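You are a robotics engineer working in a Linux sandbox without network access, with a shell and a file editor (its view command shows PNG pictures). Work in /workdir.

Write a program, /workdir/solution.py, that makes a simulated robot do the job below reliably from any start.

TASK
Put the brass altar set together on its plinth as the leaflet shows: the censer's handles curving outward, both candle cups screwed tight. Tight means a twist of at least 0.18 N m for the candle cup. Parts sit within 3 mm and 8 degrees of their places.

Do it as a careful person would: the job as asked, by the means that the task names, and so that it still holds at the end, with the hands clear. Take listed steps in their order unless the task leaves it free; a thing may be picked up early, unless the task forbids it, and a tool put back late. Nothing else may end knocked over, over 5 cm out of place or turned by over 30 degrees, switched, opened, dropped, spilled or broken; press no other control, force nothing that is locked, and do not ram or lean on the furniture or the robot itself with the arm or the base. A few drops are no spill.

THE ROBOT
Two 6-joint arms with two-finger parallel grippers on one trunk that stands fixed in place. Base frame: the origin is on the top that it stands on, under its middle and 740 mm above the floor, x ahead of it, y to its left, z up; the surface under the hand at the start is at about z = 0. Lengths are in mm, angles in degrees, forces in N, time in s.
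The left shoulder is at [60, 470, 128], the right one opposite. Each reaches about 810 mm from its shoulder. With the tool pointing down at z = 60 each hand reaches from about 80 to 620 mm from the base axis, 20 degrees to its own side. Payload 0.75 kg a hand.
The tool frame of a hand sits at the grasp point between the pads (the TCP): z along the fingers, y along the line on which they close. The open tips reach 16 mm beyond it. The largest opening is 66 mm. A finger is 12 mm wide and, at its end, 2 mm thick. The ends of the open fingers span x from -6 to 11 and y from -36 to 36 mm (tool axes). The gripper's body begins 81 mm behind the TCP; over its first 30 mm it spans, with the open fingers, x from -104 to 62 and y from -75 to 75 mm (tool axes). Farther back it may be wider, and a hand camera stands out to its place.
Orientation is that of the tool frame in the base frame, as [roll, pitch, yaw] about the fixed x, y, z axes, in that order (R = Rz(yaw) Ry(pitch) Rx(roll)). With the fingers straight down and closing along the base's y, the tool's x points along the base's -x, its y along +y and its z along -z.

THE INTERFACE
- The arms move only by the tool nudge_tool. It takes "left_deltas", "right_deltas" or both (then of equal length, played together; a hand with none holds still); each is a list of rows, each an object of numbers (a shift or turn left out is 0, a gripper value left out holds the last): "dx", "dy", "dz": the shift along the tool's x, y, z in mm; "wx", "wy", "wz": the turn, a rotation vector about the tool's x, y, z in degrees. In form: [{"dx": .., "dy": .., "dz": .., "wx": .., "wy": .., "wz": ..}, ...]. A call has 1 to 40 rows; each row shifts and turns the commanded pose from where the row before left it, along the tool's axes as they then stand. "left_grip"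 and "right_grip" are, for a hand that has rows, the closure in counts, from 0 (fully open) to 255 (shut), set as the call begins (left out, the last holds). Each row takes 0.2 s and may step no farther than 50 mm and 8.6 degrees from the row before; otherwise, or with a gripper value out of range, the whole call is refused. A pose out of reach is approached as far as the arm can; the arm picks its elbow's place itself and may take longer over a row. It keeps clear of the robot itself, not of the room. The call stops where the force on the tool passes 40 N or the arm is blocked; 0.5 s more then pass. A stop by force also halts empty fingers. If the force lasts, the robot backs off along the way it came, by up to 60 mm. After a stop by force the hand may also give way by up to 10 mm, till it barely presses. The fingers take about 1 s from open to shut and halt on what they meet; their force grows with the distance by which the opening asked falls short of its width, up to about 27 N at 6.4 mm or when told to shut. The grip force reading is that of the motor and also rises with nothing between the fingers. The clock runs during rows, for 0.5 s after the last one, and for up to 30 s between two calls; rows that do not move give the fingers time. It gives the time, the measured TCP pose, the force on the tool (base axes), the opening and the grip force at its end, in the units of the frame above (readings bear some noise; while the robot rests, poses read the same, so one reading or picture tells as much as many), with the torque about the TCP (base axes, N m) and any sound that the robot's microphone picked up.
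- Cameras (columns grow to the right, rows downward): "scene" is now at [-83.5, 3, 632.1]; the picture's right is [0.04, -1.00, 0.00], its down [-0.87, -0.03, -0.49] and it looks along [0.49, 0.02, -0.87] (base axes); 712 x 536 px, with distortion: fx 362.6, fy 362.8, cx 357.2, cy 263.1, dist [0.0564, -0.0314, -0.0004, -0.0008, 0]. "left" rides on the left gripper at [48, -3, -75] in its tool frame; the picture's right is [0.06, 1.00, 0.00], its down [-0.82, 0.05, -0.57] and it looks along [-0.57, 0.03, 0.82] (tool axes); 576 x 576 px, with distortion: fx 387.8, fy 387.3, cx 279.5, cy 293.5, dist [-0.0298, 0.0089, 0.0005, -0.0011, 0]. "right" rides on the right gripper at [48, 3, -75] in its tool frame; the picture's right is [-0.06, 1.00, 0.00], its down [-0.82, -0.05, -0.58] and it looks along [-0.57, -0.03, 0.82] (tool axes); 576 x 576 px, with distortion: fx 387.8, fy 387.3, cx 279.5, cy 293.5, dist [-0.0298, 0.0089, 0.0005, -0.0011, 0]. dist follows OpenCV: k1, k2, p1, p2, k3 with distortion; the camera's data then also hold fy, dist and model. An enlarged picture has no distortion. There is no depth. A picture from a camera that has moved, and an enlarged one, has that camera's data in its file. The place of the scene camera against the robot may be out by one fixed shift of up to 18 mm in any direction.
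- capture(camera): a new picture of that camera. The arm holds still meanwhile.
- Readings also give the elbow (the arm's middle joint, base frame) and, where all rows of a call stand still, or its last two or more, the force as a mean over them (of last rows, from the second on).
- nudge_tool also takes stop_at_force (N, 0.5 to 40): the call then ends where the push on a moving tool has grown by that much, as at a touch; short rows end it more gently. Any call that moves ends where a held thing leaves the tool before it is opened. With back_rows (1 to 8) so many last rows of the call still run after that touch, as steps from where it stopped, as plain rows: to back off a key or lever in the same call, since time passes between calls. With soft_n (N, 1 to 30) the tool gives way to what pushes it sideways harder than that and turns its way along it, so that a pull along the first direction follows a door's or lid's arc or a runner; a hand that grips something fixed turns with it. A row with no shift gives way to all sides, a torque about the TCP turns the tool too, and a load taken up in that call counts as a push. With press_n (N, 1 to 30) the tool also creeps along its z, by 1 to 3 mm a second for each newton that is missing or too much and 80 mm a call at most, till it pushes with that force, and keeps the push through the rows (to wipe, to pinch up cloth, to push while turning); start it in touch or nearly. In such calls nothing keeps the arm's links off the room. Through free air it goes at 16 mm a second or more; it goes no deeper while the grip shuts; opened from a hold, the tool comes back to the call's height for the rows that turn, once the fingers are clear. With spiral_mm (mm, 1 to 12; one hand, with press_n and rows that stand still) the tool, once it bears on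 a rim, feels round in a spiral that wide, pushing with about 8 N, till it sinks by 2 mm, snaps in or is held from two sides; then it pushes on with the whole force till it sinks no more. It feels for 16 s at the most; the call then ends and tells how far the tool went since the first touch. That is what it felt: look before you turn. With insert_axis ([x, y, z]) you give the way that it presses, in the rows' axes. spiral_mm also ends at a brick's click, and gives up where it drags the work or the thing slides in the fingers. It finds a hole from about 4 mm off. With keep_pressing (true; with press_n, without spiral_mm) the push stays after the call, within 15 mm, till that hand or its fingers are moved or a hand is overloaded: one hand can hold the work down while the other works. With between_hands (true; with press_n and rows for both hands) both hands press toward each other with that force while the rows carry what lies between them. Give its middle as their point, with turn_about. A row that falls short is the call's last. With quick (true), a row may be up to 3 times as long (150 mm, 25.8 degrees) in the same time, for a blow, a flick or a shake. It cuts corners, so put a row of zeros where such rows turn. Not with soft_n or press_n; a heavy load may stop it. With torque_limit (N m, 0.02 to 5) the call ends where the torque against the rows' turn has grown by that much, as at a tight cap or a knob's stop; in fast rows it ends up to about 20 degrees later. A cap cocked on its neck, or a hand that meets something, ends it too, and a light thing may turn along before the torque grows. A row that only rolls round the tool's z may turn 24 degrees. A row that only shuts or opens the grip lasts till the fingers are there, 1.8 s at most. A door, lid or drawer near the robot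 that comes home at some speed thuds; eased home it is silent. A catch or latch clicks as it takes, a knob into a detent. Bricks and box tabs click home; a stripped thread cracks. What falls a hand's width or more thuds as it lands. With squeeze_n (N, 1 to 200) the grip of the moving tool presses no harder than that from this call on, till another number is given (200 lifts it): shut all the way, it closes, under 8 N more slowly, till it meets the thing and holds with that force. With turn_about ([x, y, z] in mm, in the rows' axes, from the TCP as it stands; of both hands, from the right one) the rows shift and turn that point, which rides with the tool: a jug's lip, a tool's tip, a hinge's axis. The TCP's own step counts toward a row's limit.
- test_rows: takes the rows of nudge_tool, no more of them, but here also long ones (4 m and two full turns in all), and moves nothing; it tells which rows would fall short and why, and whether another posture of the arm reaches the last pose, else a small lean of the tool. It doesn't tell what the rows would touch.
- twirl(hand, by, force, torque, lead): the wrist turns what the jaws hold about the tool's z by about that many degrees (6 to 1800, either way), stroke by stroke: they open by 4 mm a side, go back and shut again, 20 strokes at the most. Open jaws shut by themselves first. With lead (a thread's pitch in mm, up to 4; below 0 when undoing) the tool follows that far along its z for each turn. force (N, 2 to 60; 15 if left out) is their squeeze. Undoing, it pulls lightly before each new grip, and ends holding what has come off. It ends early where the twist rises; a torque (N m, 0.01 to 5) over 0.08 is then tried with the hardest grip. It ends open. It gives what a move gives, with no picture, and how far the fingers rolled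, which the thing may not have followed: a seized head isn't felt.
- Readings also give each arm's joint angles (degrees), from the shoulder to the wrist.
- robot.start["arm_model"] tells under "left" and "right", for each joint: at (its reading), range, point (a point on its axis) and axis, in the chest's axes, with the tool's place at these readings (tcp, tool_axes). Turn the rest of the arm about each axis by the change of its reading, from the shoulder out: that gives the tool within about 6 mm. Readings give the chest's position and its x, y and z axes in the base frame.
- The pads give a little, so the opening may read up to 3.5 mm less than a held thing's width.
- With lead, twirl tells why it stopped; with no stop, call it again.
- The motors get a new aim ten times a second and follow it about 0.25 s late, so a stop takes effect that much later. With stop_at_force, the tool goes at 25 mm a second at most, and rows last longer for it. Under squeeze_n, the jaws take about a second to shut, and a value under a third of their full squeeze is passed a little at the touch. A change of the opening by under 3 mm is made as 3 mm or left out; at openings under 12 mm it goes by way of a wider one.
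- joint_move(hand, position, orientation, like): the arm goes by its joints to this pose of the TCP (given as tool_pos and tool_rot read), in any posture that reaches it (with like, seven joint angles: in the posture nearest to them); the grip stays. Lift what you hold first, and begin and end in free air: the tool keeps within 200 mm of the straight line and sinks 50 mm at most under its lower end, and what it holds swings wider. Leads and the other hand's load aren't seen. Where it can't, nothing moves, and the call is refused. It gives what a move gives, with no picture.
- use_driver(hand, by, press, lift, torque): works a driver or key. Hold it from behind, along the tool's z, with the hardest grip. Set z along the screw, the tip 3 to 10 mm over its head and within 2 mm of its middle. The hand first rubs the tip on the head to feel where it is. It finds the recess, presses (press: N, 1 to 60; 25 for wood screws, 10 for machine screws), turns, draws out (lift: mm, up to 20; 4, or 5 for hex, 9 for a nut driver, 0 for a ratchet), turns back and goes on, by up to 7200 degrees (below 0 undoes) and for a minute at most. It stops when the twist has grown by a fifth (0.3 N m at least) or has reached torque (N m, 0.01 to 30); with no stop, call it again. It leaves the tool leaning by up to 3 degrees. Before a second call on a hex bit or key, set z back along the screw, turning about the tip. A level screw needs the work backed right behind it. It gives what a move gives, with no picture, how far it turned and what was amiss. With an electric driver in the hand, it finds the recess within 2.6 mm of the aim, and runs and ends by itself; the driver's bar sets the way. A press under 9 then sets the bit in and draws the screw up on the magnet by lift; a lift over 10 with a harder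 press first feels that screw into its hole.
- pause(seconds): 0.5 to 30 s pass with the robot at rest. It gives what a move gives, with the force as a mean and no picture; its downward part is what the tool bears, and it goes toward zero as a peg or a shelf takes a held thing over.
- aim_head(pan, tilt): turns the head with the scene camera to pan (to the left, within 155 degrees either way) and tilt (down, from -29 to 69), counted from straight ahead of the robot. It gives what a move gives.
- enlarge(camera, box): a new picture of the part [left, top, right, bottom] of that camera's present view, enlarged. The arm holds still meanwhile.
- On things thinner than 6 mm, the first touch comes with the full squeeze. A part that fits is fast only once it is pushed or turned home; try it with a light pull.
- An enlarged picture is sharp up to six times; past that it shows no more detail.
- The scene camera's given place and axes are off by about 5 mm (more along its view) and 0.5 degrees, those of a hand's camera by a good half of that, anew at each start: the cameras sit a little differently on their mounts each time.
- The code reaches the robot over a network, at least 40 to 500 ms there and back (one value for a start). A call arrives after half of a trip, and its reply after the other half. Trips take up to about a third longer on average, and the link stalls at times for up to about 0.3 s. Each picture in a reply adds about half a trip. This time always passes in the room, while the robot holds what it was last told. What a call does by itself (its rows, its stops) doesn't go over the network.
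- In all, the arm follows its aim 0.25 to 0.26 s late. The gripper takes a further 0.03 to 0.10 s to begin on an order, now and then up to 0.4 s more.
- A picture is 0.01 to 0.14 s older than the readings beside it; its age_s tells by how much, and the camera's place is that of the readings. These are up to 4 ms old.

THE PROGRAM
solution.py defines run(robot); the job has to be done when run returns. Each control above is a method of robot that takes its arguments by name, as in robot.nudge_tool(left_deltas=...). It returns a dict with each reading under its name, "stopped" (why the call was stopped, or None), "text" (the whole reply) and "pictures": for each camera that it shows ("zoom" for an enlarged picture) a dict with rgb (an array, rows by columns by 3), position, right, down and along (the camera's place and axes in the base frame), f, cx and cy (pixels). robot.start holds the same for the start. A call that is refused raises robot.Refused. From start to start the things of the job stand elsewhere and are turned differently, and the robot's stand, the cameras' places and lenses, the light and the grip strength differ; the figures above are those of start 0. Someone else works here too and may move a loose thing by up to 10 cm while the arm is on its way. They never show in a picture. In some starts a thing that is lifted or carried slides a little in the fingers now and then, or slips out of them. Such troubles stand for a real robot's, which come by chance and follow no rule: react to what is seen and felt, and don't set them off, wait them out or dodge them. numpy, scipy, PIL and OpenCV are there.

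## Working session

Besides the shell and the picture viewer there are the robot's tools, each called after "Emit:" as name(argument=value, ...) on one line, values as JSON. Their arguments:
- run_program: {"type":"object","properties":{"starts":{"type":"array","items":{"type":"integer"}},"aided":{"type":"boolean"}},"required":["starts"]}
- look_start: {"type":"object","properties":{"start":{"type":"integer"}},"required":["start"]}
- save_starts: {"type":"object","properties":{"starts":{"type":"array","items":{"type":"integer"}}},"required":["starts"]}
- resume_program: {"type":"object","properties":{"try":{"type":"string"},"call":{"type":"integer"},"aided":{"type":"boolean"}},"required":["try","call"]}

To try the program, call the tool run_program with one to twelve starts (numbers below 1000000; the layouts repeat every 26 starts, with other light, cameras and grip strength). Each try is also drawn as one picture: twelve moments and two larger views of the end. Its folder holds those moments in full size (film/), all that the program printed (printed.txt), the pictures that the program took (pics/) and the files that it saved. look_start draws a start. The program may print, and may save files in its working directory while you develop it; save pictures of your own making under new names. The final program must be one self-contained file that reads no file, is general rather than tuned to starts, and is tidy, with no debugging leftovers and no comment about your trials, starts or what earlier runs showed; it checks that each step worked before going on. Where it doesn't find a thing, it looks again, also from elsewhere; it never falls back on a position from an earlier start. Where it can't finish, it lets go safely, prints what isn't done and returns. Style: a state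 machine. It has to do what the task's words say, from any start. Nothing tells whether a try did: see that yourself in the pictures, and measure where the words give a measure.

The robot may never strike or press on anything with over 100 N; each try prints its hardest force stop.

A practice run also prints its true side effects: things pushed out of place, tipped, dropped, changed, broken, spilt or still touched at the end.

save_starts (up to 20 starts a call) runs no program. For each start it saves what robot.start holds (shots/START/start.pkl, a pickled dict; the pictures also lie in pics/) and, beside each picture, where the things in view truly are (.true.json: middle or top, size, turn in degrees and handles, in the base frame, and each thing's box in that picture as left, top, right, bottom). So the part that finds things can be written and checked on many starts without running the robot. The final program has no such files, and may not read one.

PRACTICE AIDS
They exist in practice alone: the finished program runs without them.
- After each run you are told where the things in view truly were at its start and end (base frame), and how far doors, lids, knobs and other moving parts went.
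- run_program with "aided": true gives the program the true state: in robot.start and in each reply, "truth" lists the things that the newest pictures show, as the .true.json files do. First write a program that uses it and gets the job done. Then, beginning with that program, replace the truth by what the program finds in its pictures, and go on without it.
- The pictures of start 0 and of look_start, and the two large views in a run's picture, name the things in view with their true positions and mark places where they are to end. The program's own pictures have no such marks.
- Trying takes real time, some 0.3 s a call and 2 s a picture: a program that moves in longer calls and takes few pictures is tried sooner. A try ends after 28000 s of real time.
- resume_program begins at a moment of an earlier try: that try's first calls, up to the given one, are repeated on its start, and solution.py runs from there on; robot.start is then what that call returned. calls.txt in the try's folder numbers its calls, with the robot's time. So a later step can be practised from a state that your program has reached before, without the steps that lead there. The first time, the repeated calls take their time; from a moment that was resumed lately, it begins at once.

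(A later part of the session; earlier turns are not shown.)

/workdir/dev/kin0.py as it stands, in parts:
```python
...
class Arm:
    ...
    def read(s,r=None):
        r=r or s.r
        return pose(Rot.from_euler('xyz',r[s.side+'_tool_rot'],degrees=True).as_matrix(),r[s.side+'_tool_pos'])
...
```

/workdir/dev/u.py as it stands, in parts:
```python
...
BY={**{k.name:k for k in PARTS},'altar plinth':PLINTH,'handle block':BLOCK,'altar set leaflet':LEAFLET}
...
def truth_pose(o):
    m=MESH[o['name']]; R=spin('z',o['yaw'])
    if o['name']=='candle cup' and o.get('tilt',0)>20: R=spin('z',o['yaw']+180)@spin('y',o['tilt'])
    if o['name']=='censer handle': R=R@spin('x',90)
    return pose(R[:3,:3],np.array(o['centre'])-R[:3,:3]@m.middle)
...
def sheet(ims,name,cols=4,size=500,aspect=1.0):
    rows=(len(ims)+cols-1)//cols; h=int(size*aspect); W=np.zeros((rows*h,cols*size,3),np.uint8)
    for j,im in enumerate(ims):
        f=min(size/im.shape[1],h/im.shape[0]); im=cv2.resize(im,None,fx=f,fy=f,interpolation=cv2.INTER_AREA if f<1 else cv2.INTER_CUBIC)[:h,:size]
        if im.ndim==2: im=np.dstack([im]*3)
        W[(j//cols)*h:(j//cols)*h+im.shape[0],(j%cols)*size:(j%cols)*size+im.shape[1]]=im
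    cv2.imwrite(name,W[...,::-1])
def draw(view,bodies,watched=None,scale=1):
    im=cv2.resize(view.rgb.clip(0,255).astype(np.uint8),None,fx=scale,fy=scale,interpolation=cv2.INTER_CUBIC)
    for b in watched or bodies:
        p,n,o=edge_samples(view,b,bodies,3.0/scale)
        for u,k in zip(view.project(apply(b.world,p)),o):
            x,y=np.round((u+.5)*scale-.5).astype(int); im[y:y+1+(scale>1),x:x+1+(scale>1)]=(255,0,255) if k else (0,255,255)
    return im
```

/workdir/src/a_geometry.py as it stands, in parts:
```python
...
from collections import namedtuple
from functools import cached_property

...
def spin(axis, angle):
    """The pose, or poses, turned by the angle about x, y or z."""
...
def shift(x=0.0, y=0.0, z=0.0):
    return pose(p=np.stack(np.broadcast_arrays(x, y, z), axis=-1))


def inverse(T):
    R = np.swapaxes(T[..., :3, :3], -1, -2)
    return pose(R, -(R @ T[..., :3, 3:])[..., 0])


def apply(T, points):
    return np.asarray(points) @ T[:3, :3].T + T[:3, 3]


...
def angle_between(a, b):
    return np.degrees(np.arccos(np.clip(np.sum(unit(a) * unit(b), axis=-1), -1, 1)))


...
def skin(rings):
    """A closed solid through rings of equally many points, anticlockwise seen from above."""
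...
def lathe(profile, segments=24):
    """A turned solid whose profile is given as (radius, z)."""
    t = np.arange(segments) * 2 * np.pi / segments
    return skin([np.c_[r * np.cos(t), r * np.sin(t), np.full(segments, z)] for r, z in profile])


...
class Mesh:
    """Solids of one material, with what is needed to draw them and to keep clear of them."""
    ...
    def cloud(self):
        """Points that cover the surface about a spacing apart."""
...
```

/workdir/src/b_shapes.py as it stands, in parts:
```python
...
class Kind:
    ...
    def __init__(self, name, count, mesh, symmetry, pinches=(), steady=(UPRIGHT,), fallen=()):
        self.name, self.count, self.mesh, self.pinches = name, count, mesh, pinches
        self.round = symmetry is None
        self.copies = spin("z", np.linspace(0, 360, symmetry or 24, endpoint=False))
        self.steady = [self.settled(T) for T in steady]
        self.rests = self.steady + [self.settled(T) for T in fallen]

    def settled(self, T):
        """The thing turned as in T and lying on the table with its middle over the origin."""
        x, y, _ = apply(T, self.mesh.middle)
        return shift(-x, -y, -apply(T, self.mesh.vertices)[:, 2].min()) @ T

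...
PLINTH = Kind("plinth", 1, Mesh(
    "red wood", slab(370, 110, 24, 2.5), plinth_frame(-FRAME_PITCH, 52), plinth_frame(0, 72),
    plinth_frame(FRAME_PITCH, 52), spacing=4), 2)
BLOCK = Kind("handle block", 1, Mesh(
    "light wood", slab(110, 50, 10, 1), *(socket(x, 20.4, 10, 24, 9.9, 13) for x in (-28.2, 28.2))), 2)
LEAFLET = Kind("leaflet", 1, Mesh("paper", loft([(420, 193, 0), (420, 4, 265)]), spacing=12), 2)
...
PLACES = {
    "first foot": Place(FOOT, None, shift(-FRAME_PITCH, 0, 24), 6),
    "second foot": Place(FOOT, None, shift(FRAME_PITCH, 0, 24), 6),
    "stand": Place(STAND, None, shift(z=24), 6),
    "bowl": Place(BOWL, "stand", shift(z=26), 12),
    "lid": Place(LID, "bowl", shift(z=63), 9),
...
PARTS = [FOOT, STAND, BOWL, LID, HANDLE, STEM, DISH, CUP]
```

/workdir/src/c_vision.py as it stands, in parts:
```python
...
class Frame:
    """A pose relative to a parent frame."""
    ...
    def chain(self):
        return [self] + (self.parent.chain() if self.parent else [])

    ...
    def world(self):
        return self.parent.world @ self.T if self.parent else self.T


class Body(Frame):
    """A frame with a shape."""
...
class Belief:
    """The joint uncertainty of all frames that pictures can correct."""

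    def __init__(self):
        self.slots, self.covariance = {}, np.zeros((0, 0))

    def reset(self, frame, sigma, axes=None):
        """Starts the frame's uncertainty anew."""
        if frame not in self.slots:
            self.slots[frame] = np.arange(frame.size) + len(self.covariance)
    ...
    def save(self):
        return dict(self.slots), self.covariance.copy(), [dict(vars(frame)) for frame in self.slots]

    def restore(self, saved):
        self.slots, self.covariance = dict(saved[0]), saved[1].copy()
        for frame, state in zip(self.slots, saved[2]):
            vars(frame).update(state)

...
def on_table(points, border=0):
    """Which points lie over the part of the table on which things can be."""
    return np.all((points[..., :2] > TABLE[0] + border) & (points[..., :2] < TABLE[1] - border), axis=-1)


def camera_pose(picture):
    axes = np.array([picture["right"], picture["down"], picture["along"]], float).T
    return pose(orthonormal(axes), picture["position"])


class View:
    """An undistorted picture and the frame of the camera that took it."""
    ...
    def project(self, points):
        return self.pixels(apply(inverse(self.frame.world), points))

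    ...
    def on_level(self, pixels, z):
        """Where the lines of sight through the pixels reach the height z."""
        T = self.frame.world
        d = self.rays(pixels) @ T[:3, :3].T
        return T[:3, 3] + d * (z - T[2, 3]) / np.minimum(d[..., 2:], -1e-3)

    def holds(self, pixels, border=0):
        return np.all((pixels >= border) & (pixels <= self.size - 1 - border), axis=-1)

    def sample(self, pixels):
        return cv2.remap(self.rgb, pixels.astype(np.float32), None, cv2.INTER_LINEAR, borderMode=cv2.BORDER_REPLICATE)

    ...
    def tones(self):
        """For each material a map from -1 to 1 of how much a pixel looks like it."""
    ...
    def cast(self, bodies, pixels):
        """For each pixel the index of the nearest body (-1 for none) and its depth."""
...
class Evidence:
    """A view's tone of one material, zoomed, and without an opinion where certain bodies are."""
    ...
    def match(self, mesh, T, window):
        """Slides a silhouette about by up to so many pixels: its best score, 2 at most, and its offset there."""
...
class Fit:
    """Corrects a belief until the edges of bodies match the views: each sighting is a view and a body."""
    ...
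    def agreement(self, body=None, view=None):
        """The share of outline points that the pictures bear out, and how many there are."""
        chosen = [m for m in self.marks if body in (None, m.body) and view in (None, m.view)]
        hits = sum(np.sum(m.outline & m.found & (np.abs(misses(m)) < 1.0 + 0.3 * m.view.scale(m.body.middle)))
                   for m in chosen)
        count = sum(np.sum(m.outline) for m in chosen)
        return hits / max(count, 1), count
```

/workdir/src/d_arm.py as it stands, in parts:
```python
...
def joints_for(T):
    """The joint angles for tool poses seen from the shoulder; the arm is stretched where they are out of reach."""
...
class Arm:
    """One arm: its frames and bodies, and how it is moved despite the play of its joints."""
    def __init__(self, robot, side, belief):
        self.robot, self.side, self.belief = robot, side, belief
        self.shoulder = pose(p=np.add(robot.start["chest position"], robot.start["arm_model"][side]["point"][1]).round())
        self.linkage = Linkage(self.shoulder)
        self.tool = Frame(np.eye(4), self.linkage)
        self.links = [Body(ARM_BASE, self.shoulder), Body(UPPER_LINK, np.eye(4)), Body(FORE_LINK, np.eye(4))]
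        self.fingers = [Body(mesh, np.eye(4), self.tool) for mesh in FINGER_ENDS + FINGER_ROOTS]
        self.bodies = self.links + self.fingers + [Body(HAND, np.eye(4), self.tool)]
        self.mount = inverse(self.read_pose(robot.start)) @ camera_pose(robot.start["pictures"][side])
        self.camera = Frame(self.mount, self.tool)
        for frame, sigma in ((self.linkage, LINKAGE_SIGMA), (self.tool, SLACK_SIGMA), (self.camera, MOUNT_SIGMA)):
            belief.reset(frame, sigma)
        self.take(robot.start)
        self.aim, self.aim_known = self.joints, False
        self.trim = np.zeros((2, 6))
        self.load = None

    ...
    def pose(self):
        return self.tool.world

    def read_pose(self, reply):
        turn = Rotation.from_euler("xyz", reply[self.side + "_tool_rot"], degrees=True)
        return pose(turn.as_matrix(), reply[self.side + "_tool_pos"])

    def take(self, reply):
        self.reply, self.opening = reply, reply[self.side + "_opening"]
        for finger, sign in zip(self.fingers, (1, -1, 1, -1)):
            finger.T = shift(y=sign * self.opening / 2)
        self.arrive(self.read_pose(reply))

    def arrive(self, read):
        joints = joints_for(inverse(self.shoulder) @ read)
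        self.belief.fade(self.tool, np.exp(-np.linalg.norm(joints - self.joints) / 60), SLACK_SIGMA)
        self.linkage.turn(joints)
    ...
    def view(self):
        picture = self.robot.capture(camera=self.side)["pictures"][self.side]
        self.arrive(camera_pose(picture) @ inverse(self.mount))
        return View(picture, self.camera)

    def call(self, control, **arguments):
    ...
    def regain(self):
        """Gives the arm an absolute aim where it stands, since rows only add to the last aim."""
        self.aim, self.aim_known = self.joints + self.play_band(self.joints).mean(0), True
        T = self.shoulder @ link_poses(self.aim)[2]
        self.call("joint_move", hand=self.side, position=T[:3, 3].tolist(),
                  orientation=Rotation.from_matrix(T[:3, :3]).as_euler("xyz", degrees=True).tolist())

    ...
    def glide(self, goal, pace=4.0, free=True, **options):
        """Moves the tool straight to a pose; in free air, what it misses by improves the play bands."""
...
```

```bash
cd /workdir; python - <<'E'
s=open('src/d_arm.py').read()
s=s.replace('''        self.mount = inverse(self.read_pose(robot.start)) @ camera_pose(robot.start["pictures"][side])
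        self.camera = Frame(self.mount, self.tool)
''','''        self.camera = Frame(inverse(self.read_pose(robot.start)) @ camera_pose(robot.start["pictures"][side]), self.tool)
''')
s=s.replace('''        self.arrive(self.read_pose(reply))

    def arrive(self, read):
        joints = joints_for(inverse(self.shoulder) @ read)
''','''        joints = joints_for(inverse(self.shoulder) @ self.read_pose(reply))
''')
s=s.replace('''        picture = self.robot.capture(camera=self.side)["pictures"][self.side]
        self.arrive(camera_pose(picture) @ inverse(self.mount))
        return View(picture, self.camera)
''','''        return View(self.robot.capture(camera=self.side)["pictures"][self.side], self.camera)
''')
open('src/d_arm.py','w').write(s)
E
cat > src/e_world.py <<'E'
from d_arm import *


# ---------------------------------------------------------------- what is where

CAMERA_POLE = Body(Mesh("black", skin([lathe([(r, z)], 12)[0] + (x, 0, 0) for r, x, z in (
    (60, 0, 0), (60, 0, 20), (38, -9, 21), (38, -200, 450))]), spacing=15), np.eye(4))
ON_THE_TABLE = (0.0, 0.0, 0.15, 0.25, 0.25, 0.0)
Guess = namedtuple("Guess", "score kind pose")


class Thing(Body):
    """A thing that pictures have shown; quality tells how well it matched them."""

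    def __init__(self, kind, T):
        super().__init__(kind.mesh, T)
        self.kind, self.quality = kind, 0.0


class World:
    """The arms, the things on the table, and the looking that keeps track of them."""

    def __init__(self, robot):
        self.robot, self.belief = robot, Belief()
        self.arms = [Arm(robot, side, self.belief) for side in ("left", "right")]
        stand = Frame(np.eye(4))
        self.head = Frame(np.eye(4), stand)
        self.eye = Frame(np.eye(4), self.head)
        self.belief.reset(stand, (8, 8, 8, 0.05, 0.05, 0.05))
        self.belief.reset(self.eye, (4, 4, 6, 0.5, 0.5, 0.5))
        self.lens = None
        self.things, self.seated = [], {}

    @property
    def bodies(self):
        return self.things + [body for arm in self.arms for body in arm.bodies] + [CAMERA_POLE]

    @property
    def plinth(self):
        return next(iter(self.all_of(PLINTH)), None)

    def all_of(self, kind):
        return [thing for thing in self.things if thing.kind is kind]

    def loose(self, kind=None):
        return [thing for thing in self.things if thing.parent is None and thing.kind in ([kind] if kind else PARTS)]

    def add(self, kind, T):
        thing = Thing(kind, T)
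        self.things.append(thing)
        self.belief.reset(thing, np.add(ON_THE_TABLE, (15, 15, 0, 0, 0, 6)), pose(p=thing.middle))
        return thing

    def forget(self, thing):
        """Drops a thing, and all that it bears, from what is known."""
        for other in [other for other in self.things if thing in other.chain()]:
            self.things.remove(other)
            self.belief.forget(other)
        self.seated = {name: part for name, part in self.seated.items() if part in self.things}

    def attach(self, thing, parent, T, sigma, axes=None):
        """Puts a thing at a pose in the world, from where it moves with the parent."""
        thing.parent, thing.T = parent, inverse(parent.world) @ T if parent else T
        self.belief.reset(thing, sigma, axes)

    def bearer(self, name):
        return self.seated[PLACES[name].bearer] if PLACES[name].bearer else self.plinth

    def seat(self, name):
        return self.bearer(name).world @ PLACES[name].seat

    # ------------------------------------------------------------ pictures

    def overview(self):
        self.lens = self.robot.capture(camera="scene")["pictures"]["scene"]
        self.head.T = camera_pose(self.lens)
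        return View(self.lens, self.eye)

    def closeup(self, point, radius):
        """An enlarged picture, from the scene camera, of what lies within a radius of a point."""
        lens = self.lens
        x, y, z = apply(inverse(self.eye.world), point)
        K = np.array([[lens["f"], 0, lens["cx"]], [0, lens.get("fy", lens["f"]), lens["cy"]], [0, 0, 1]])
        middle = cv2.projectPoints(np.array([[x, y, z]]), np.zeros(3), np.zeros(3), K,
                                   np.asarray(lens.get("dist", np.zeros(5)), float))[0].ravel()
        size = np.array(lens["rgb"].shape[1::-1])
        half = np.clip(radius * lens["f"] / z * np.hypot(z, np.hypot(x, y)) / z, 50, size.min() / 2 - 1)
        middle = np.clip(middle, half, size - half)
        box = [int(v) for v in np.r_[middle - half, middle + half]]
        return View(self.robot.enlarge(camera="scene", box=box)["pictures"]["zoom"], self.eye)

    def look(self, views, watched, reach=None):
        """Corrects the belief from the views, and tells which of the watched bodies they bear out."""
        saved, watched = self.belief.save(), list(watched)
        while True:
            sightings = [(view, body) for body in watched for view in views if view.shows(body)]
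            if not sightings:
                return []
            self.fit = fit = Fit(self.belief, sightings, self.bodies, reach)
            shares = {body: fit.agreement(body) for body in watched}
            shares = {body: share for body, (share, count) in shares.items() if count >= 10}
            worst = min(shares, key=shares.get, default=None)
            if worst is None or shares[worst] > 0.5:
                return list(shares)
            self.belief.restore(saved)
            watched.remove(worst)

    # ------------------------------------------------------------ finding things

    def survey(self, view, zoom=True):
        """Forgets things that a view no longer shows where they were, and identifies what is new in it."""
        if not self.all_of(LEAFLET):
            self.find_leaflet(view)
        for kind in (PLINTH, BLOCK):
            for blob in [] if self.all_of(kind) else self.evidence(view, kind.mesh.material).blobs(1500)[:2]:
                if self.identify(view, blob, [kind], zoom):
                    break
        for part in self.loose():
            if self.support(view, part) < 0.4:
                self.forget(part)
        tried = []
        for _ in range(30):
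            blobs = [blob for blob in self.evidence(view, "brass").blobs(150)
                     if not any(np.abs(blob.mean(0) - pixel).max() < 2 for pixel in tried)]
            if not blobs or all(len(self.all_of(kind)) >= kind.count for kind in PARTS):
                break
            tried.append(blobs[0].mean(0))
            self.identify(view, blobs[0], PARTS, zoom)

    def evidence(self, view, material, scale=None):
        """What the view shows of a material, apart from the known bodies."""
        hiding = [body for body in self.bodies if body.mesh.material in (material, "black", "brass", "paper")]
        return Evidence(view, material, hiding, min(1.0, scale or 1.0))

    def support(self, view, thing):
        """How much of a thing's colour the view shows where the thing should be visible."""
        points = apply(thing.world, thing.mesh.cloud[::max(1, len(thing.mesh.cloud) // 300)])
        pixels = view.project(points)
        pixels = pixels[view.holds(pixels)]
        index = view.cast(self.bodies, pixels)[0]
        columns, rows = np.round(pixels[index == self.bodies.index(thing)]).astype(int).T
        if len(rows) < 0.3 * len(points):
            return 1.0
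        return np.mean(cv2.dilate(view.tones[thing.mesh.material], np.ones((3, 3)))[rows, columns])

    def find_leaflet(self, view):
        """The leaflet stands facing the robot, so its near edge tells where to begin the fit."""
        rows, columns = np.nonzero(cv2.erode(self.evidence(view, "paper").tone, np.ones((3, 3))) > 0.45)
        points = view.on_level(np.c_[columns, rows], 0)
        points = points[on_table(points, 30) & (points[:, 0] > 200)]
        if len(points) > 300:
            front = np.percentile(points[:, 0], 3)
            y = np.mean(np.percentile(points[points[:, 0] < front + 50, 1], (3, 97)))
            leaflet = self.add(LEAFLET, shift(front + LEAFLET.mesh.high[1], y) @ spin("z", 90))
            Fit(self.belief, [(view, leaflet)], self.bodies, 12)

    def identify(self, view, blob, kinds, zoom):
        """Finds the kind and pose that best explain a patch of colour, and adds that thing."""
        points = view.on_level(blob, 20)
        extent = np.linalg.norm(points - points.mean(0), axis=1).max()
        close = self.closeup(points.mean(0), extent + 50) if zoom else view
        best = None
        for rests in ("steady", "fallen"):
            guesses = self.guesses(close, view, blob, kinds, rests)
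            for guess in map(partial(self.refine, close), guesses):
                best = guess if best is None or guess.score > best.score else best
            if best and best.score > 0.85:
                break
        if best is None or best.score < 0.55:
            return None
        thing = self.add(best.kind, best.pose)
        thing.quality = best.score
        Fit(self.belief, [(close, thing)], self.bodies, 4)
        if len(self.all_of(best.kind)) > best.kind.count:
            self.forget(min(self.loose(best.kind), key=lambda part: part.quality))
        return thing

    def guesses(self, close, view, blob, kinds, rests):
        """The likeliest few ways in which things of the given kinds can lie to give that silhouette."""
        points = view.on_level(blob, 20)
        scale = close.scale(points.mean(0))
        extent = np.linalg.norm(points - points.mean(0), axis=1).max()
        evidence = self.evidence(close, kinds[0].mesh.material, min(1.0, 45 / extent) / scale)
        found = []
        for kind in kinds:
            for rest in getattr(kind, rests):
                height = apply(rest, kind.mesh.middle)[2]
                x, y, _ = view.on_level(blob.mean(0), height)
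                pixel, tried = close.project((x, y, height)), []
                for yaw in range(0, 360 // len(kind.copies) if abs(rest[2, 2]) > 0.99 else 360, 15 if kind.round else 10):
                    T = shift(x, y) @ spin("z", yaw) @ rest
                    score, offset = evidence.match(kind.mesh, T, (15 + 0.7 * max(extent - kind.mesh.radius, 10)) * scale)
                    tried.append(Guess(score, kind, pose(p=close.on_level(pixel + offset, height) - (x, y, height)) @ T))
                scores = np.array([guess.score for guess in tried])
                peaks = (scores >= np.roll(scores, 1)) & (scores >= np.roll(scores, -1))
                found += itertools.compress(tried, peaks)
        found.sort(key=lambda guess: -guess.score)
        return [guess for guess in found[:4] if guess.score > max(0.5, found[0].score - 0.35)]

    def refine(self, view, guess):
        """Fits a guess to the edges in a view and scores it from 0 to 1, leaving the belief as it was."""
        saved = self.belief.save()
        scale = view.scale(guess.pose[:3, 3])
        evidence = self.evidence(view, guess.kind.mesh.material, 1.5 / scale)
        thing = self.add(guess.kind, guess.pose)
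        fit = Fit(self.belief, [(view, thing)], self.bodies, max(7, (3 + 0.06 * thing.mesh.radius) * scale))
        score = 0.5 * fit.agreement()[0] + 0.25 * evidence.match(thing.mesh, thing.world, 0)[0]
        refined = Guess(score, guess.kind, thing.world)
        self.things.remove(thing)
        self.belief.restore(saved)
        return refined
E
python - <<'E'
s=open('/workdir/src/a_geometry.py').read()
s=s.replace("from functools import cached_property","from functools import cached_property, partial")
open('/workdir/src/a_geometry.py','w').write(s)
s=open('/workdir/src/b_shapes.py').read()
s=s.replace('''        self.steady = [self.settled(T) for T in steady]
        self.rests = self.steady + [self.settled(T) for T in fallen]
''','''        self.steady, self.fallen = ([self.settled(T) for T in rests] for rests in (steady, fallen))
''')
open('/workdir/src/b_shapes.py','w').write(s)
s=open('/workdir/src/c_vision.py').read()
s=s.replace('''    def sample(self, pixels):''','''    def shows(self, body):
        points = apply(inverse(self.frame.world) @ body.world, body.mesh.vertices)
        return np.mean(self.holds(self.pixels(points)) & (points[:, 2] > 20)) > 0.25

    def sample(self, pixels):''')
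open('/workdir/src/c_vision.py','w').write(s)
E
cat > dev/log.py <<'E'
"""A robot wrapper that records every picture, and a replayer."""
import pickle,sys,time
class Recorder:
    def __init__(s,robot): s._r=robot; s.start=robot.start; s.Refused=robot.Refused; s.log=[]; s.truth=robot.start.get('truth'); s.clock=0
    def __getattr__(s,name):
        f=getattr(s._r,name)
        def g(**k):
            r=f(**k); s.log.append((name,k,r)); s.clock=r.get('clock',s.clock)
            if r.get('truth'): s.truth=r['truth']
            return r
        return g
    def dump(s,name='log.pkl'): pickle.dump((s.start,s.log),open(name,'wb'))
E
cat > solution.py <<'E'
import sys; sys.path.insert(0,'/workdir/dev')
from u import *
from log import *
from e_world import *
def tool(p,az,lean=0,roll=0): return pose(p=p)@spin('z',az)@spin('y',180-lean)@spin('z',roll)
def run(robot):
    robot=Recorder(robot); w=World(robot)
    for a in w.arms[::-1]:
        a.regain()
        T=tool((300,a.shoulder[1,3],280),0)
        up=a.pose.copy(); up[2,3]=max(up[2,3],230)
        if a.pose[2,3]<225: a.glide(up,20)
        a.glide(T,25,still=2)
    robot.aim_head(pan=8,tilt=58)
    v=w.overview(); truth=robot.truth
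    for o in truth:
        if o['name']!='altar set leaflet': w.closeup(o['centre'],max(o['size'])/2+60)
    pickle.dump(truth,open('truth.pkl','wb'))
    robot.dump()
E
```

```text
(no output)
```

Emit:
run_program(starts=[4,11], aided=true)

```text
start 4: the program ran to its end; ended at 13 s after 22 calls; force stops 0; side effects: none; picture: runs/009_start4/film.png
truly, at the start (base frame, mm): altar plinth middle [454.0, 97.0, 15.0], turned -89.0 degrees; censer stand middle [290.0, 242.0, 19.0], turned -118.0 degrees; censer bowl middle [301.0, 112.0, 36.0], turned -89.0 degrees; censer lid middle [510.0, 467.0, 31.0], turned 155.0 degrees; censer handle middle [543.0, -173.0, 6.0], turned -68.0 degrees; candlestick foot middle [173.0, 54.0, 55.0], turned 165.0 degrees; candlestick stem middle [448.0, 355.0, 28.0], turned 175.0 degrees; drip dish middle [193.0, 326.0, 8.0], turned -23.0 degrees; censer handle middle [376.0, -159.0, 12.0], turned -14.0 degrees; candlestick foot middle [283.0, -199.0, 55.0], turned -11.0 degrees; candlestick stem middle [209.0, -23.0, 28.0], turned -126.0 degrees; drip dish middle [650.0, -171.0, 8.0], turned -104.0 degrees; candle cup middle [349.0, 530.0, 13.0], turned -26.0 degrees; candle cup middle [482.0, -362.0, 13.0], turned 47.0 degrees; handle block middle [406.0, -183.0, 12.0], turned -90.0 degrees
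truly, at the end (base frame, mm): altar plinth middle [454.0, 97.0, 15.0], turned -89.0 degrees; censer stand middle [290.0, 242.0, 19.0], turned -118.0 degrees; censer bowl middle [301.0, 112.0, 36.0], turned -89.0 degrees; censer lid middle [510.0, 467.0, 31.0], turned 155.0 degrees; censer handle middle [543.0, -173.0, 6.0], turned -68.0 degrees; candlestick foot middle [173.0, 54.0, 55.0], turned 165.0 degrees; candlestick stem middle [448.0, 355.0, 28.0], turned 175.0 degrees; drip dish middle [193.0, 326.0, 8.0], turned -23.0 degrees; censer handle middle [376.0, -159.0, 12.0], turned -14.0 degrees; candlestick foot middle [283.0, -199.0, 55.0], turned -11.0 degrees; candlestick stem middle [209.0, -23.0, 28.0], turned -126.0 degrees; drip dish middle [650.0, -171.0, 8.0], turned -104.0 degrees; candle cup middle [349.0, 530.0, 13.0], turned -26.0 degrees; candle cup middle [482.0, -362.0, 13.0], turned 47.0 degrees; handle block middle [406.0, -183.0, 12.0], turned -90.0 degrees

start 11: the program ran to its end; ended at 12 s after 22 calls; force stops 0; side effects: none; picture: runs/009_start11/film.png
truly, at the start (base frame, mm): altar plinth middle [388.0, 91.0, 15.0], turned -93.0 degrees; censer stand middle [265.0, 473.0, 19.0], turned -63.0 degrees; censer bowl middle [241.0, -2.0, 36.0], turned -101.0 degrees; censer lid middle [170.0, 327.0, 31.0], turned 138.0 degrees; censer handle middle [514.0, -72.0, 6.0], turned 126.0 degrees; candlestick foot middle [307.0, 371.0, 55.0], turned -122.0 degrees; candlestick stem middle [420.0, 398.0, 28.0], turned 34.0 degrees; drip dish middle [542.0, 455.0, 8.0], turned 93.0 degrees; censer handle middle [447.0, -229.0, 16.0], turned 102.0 degrees; candlestick foot middle [601.0, -261.0, 55.0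], turned 22.0 degrees; candlestick stem middle [360.0, -254.0, 28.0], turned -146.0 degrees; drip dish middle [312.0, -175.0, 8.0], turned 24.0 degrees; candle cup middle [261.0, 283.0, 13.0], turned 105.0 degrees; candle cup middle [176.0, -134.0, 13.0], turned 20.0 degrees; handle block middle [456.0, -231.0, 12.0], turned -91.0 degrees
truly, at the end (base frame, mm): altar plinth middle [388.0, 91.0, 15.0], turned -93.0 degrees; censer stand middle [265.0, 473.0, 19.0], turned -63.0 degrees; censer bowl middle [241.0, -2.0, 36.0], turned -101.0 degrees; censer lid middle [170.0, 327.0, 31.0], turned 138.0 degrees; censer handle middle [514.0, -72.0, 6.0], turned 126.0 degrees; candlestick foot middle [307.0, 371.0, 55.0], turned -122.0 degrees; candlestick stem middle [420.0, 398.0, 28.0], turned 34.0 degrees; drip dish middle [542.0, 455.0, 8.0], turned 93.0 degrees; censer handle middle [447.0, -229.0, 16.0], turned 102.0 degrees; candlestick foot middle [601.0, -261.0, 55.0], turned 22.0 degrees; candlestick stem middle [360.0, -254.0, 28.0], turned -146.0 degrees; drip dish middle [312.0, -175.0, 8.0], turned 24.0 degrees; candle cup middle [261.0, 283.0, 13.0], turned 105.0 degrees; candle cup middle [176.0, -134.0, 13.0], turned 20.0 degrees; handle block middle [456.0, -231.0, 12.0], turned -91.0 degrees
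```

```bash
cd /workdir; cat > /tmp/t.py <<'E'
import sys; sys.path.insert(0,'/workdir/dev')
from u import *
st,log=pickle.load(open('runs/009_start4/log.pkl','rb'))
ims=[]
for n,k,r in log:
    for c,p in r.get('pictures',{}).items():
        if len(ims)<5: print(n,k,c,p['rgb'].shape,np.r_[p['position'],p['along']*np.ones(3)*100,p['f'],p.get('fy',0),p['cx'],p['cy']])
        ims.append(p['rgb'])
sheet(ims[:16],'/tmp/x.png',4,450)
E
python /tmp/t.py
```

```text
capture {'camera': 'scene'} scene (536, 712, 3) [-80.4   11.1  635.7   52.51   7.38 -84.78 355.7  355.8  357.2  263.1 ]
enlarge {'camera': 'scene', 'box': [243, 97, 461, 314]} zoom (539, 712, 3) [-80.4   11.1  635.7   52.51   7.38 -84.78 891.3    0.   368.5  411.3 ]
enlarge {'camera': 'scene', 'box': [221, 207, 321, 307]} zoom (539, 712, 3) [ -80.4    11.1   635.7    52.51    7.38  -84.78 1921.      0.    818.1   302.2 ]
enlarge {'camera': 'scene', 'box': [270, 192, 397, 319]} zoom (539, 712, 3) [ -80.4    11.1   635.7    52.51    7.38  -84.78 1512.7     0.    456.1   301.4 ]
enlarge {'camera': 'scene', 'box': [151, 116, 251, 217]} zoom (539, 712, 3) [ -80.4    11.1   635.7    52.51    7.38  -84.78 1919.4     0.   1185.4   782.9 ]
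```

View /tmp/x.png

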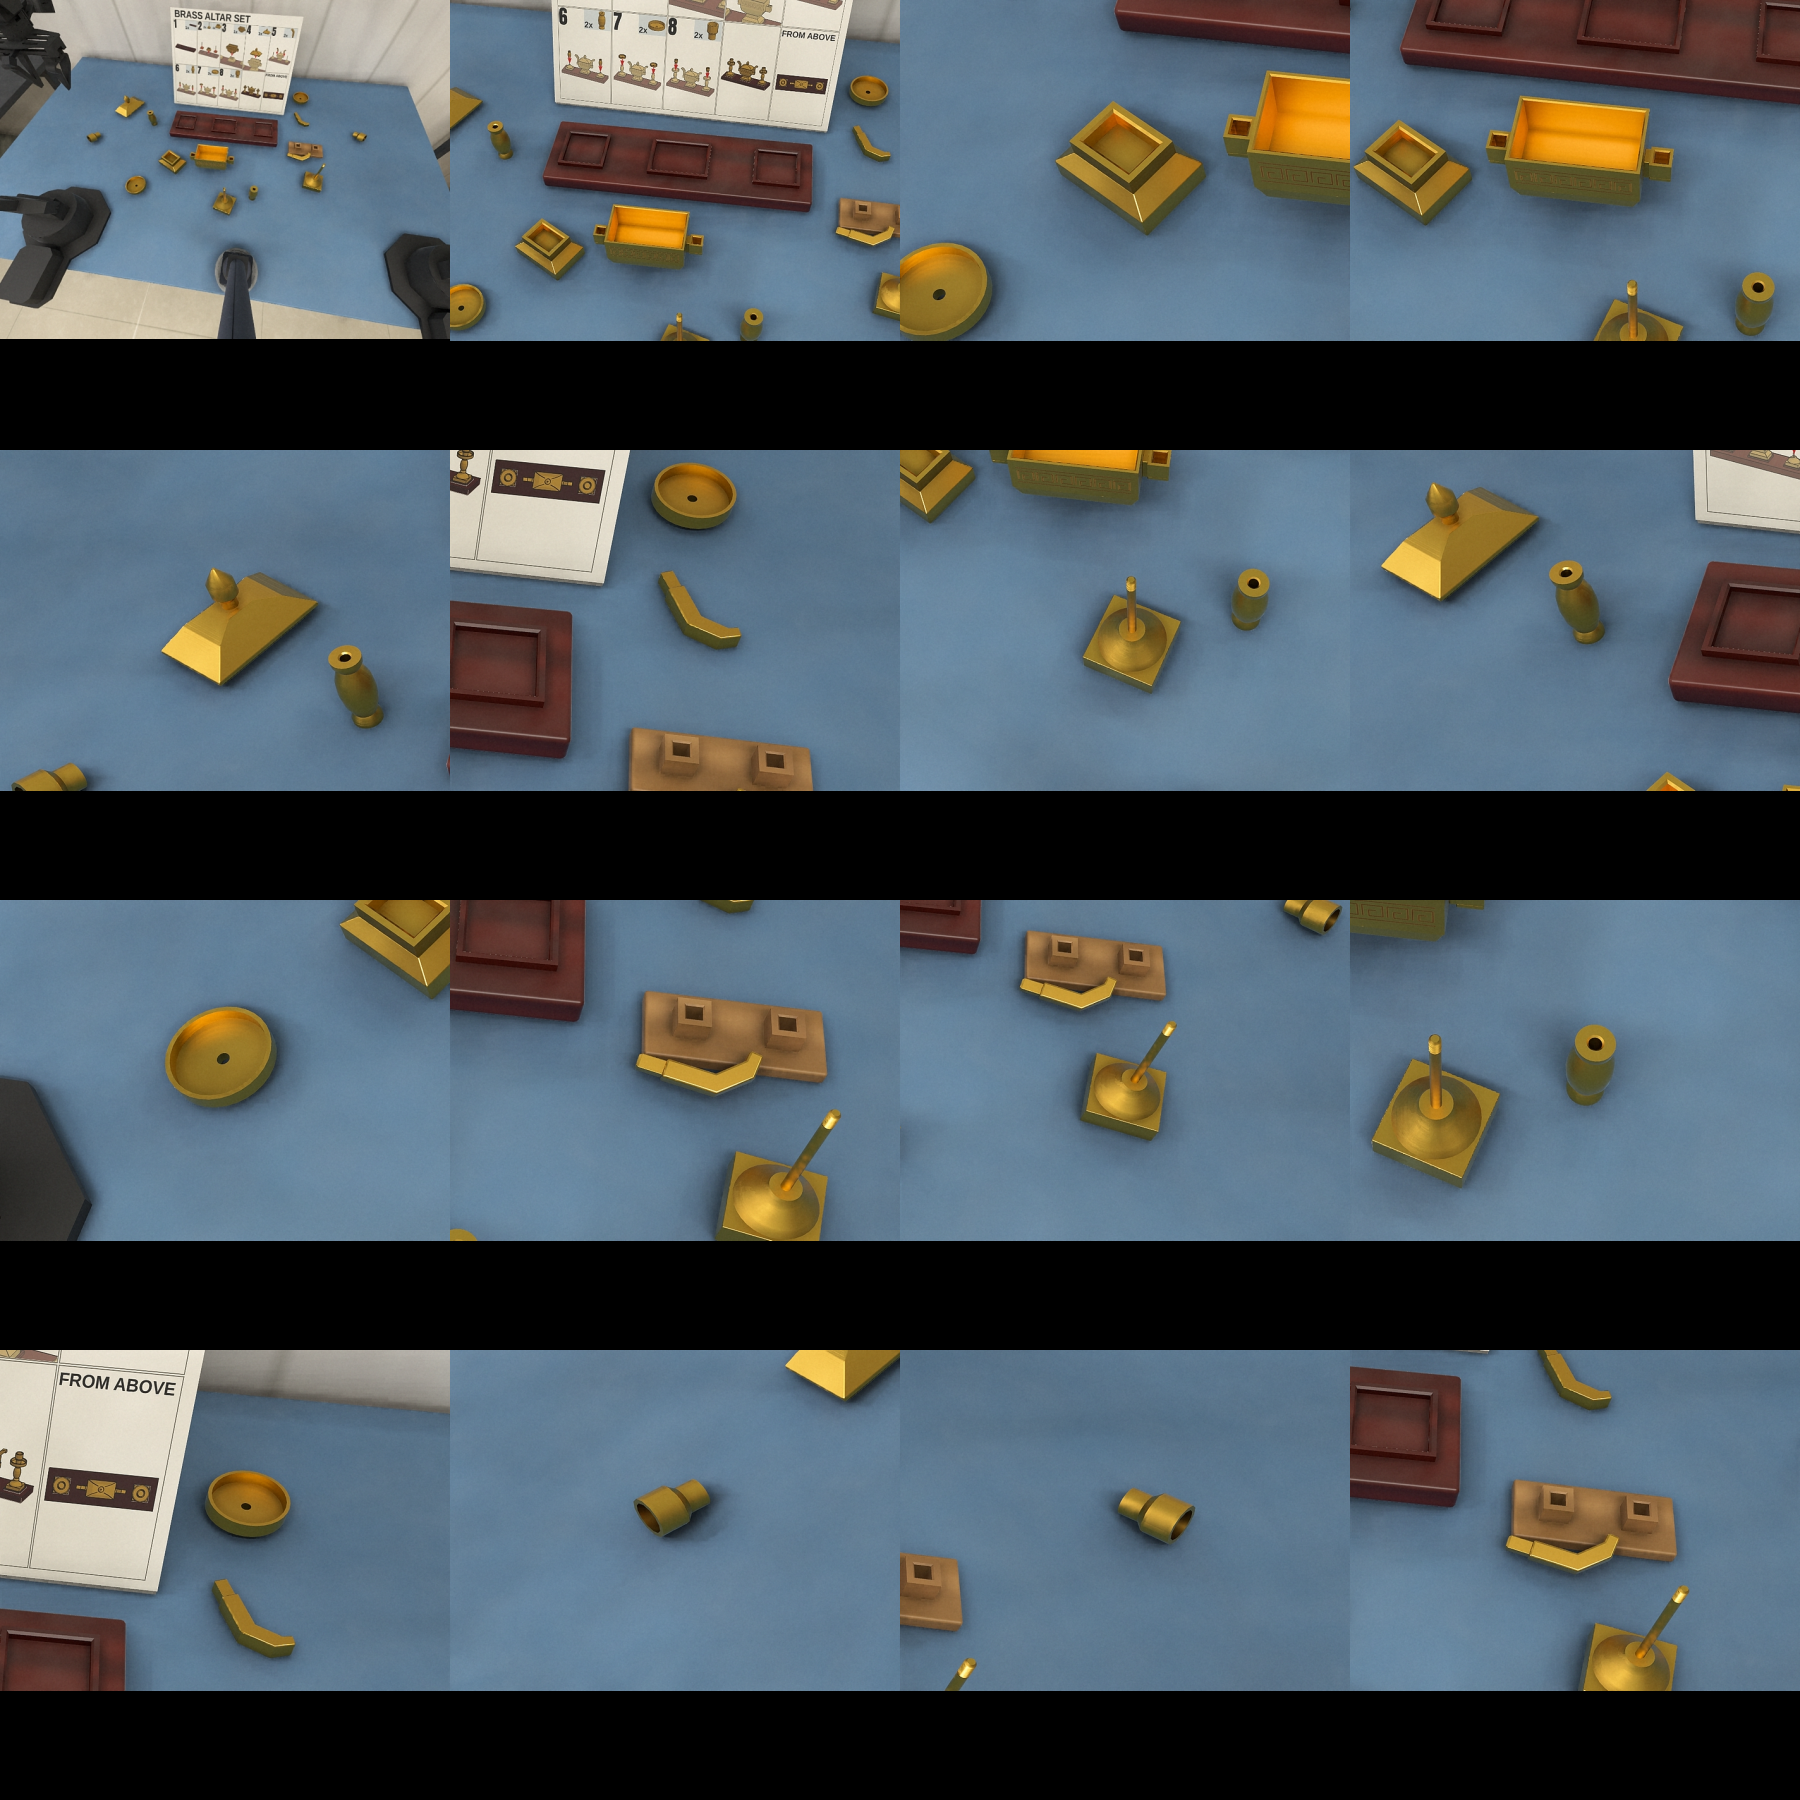

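```bash
cd /workdir; cat > dev/t20.py <<'E'
from u import *
from e_world import *
class Fake:
    Refused=Exception
    def __init__(s,path):
        s.start,s.log=pickle.load(open(path+'/log.pkl','rb')); s.n=0
    def capture(s,camera): return [r for n,k,r in s.log if n=='capture' and k['camera']==camera][0]
    def enlarge(s,camera,box):
        s.n+=1
        return min([(np.abs(np.array(k['box'])-box).sum(),i,r) for i,(n,k,r) in enumerate(s.log) if n=='enlarge'])[2]
def report(w,truth):
    E=[]
    for o in truth:
        k=BY[o['name']]; c=w.all_of(k)
        if not c: print('MISSING',o['name']); continue
        t=min(c,key=lambda t:np.linalg.norm(t.middle-o['centre'])); T=truth_pose(o)
        ang=min(gap(T@C,t.world)[1] for C in k.copies) if not k.round else angle_between(T[:3,2],t.world[:3,2])
        print(f"{k.name[:16]:16s} q {t.quality:.2f} err {t.middle-o['centre']} ang {ang:.1f}")
if __name__=='__main__':
  ims=[]
  for p in sys.argv[1:]:
    r=Fake(p); w=World(r)
    for a in w.arms: a.take([x for n,k,x in r.log if n=='aim_head'][-1])
    t=time.time(); v=w.overview(); w.survey(v); print(time.time()-t,r.n,len(w.things))
    report(w,pickle.load(open(p+'/truth.pkl','rb')))
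    ims.append(draw(v,w.bodies,scale=2))
  sheet(ims,'/tmp/x.png',1,1424,.753)
E
cd dev; python t20.py ../runs/009_start4 ../runs/009_start11
```

```text
5.968055248260498 11 11
MISSING altar plinth
MISSING censer stand
MISSING censer bowl
MISSING censer lid
censer handle    q 0.94 err [ 1.8   1.96 -0.04] ang 1.2
candlestick foot q 0.82 err [ 2.95  5.7  -0.59] ang 1.0
candlestick stem q 0.75 err [-237.3  -372.91   -0.  ] ang 0.5
drip dish        q 0.70 err [5.95 7.78 0.  ] ang 0.2
censer handle    q 0.55 err [ 8.14  1.7  -5.99] ang 1.0
candlestick foot q 0.92 err [ 0.75  2.99 -0.59] ang 1.1
candlestick stem q 0.75 err [ 1.7   5.09 -0.  ] ang 0.5
drip dish        q 0.94 err [ 3.55  0.83 -0.02] ang 0.3
candle cup       q 0.90 err [10.86  9.04  0.02] ang 1.4
candle cup       q 0.87 err [-1.07  3.76 -0.01] ang 0.3
handle block     q 0.79 err [11.38 -0.76  0.05] ang 1.0
10.835662126541138 16 10
MISSING altar plinth
censer stand     q 0.84 err [-7.53  4.36  0.08] ang 0.6
censer bowl      q 0.85 err [-6.59  0.57  0.13] ang 1.2
censer lid       q 0.73 err [-8.1   5.55 -0.44] ang 0.9
censer handle    q 0.90 err [11.16 -7.07  0.04] ang 1.0
MISSING candlestick foot
candlestick stem q 0.74 err [ -38.68 -676.12  -15.25] ang 93.7
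drip dish        q 0.79 err [-231.48 -638.19    0.03] ang 0.5
censer handle    q 0.65 err [ 20.24 -19.41  -9.92] ang 0.5
MISSING candlestick foot
candlestick stem q 0.74 err [ 21.32 -24.12 -15.25] ang 93.7
drip dish        q 0.79 err [-1.48 -8.19  0.03] ang 0.5
candle cup       q 0.83 err [ -84.12 -431.23    0.02] ang 81.2
candle cup       q 0.83 err [  0.88 -14.23   0.02] ang 0.8
MISSING handle block
```

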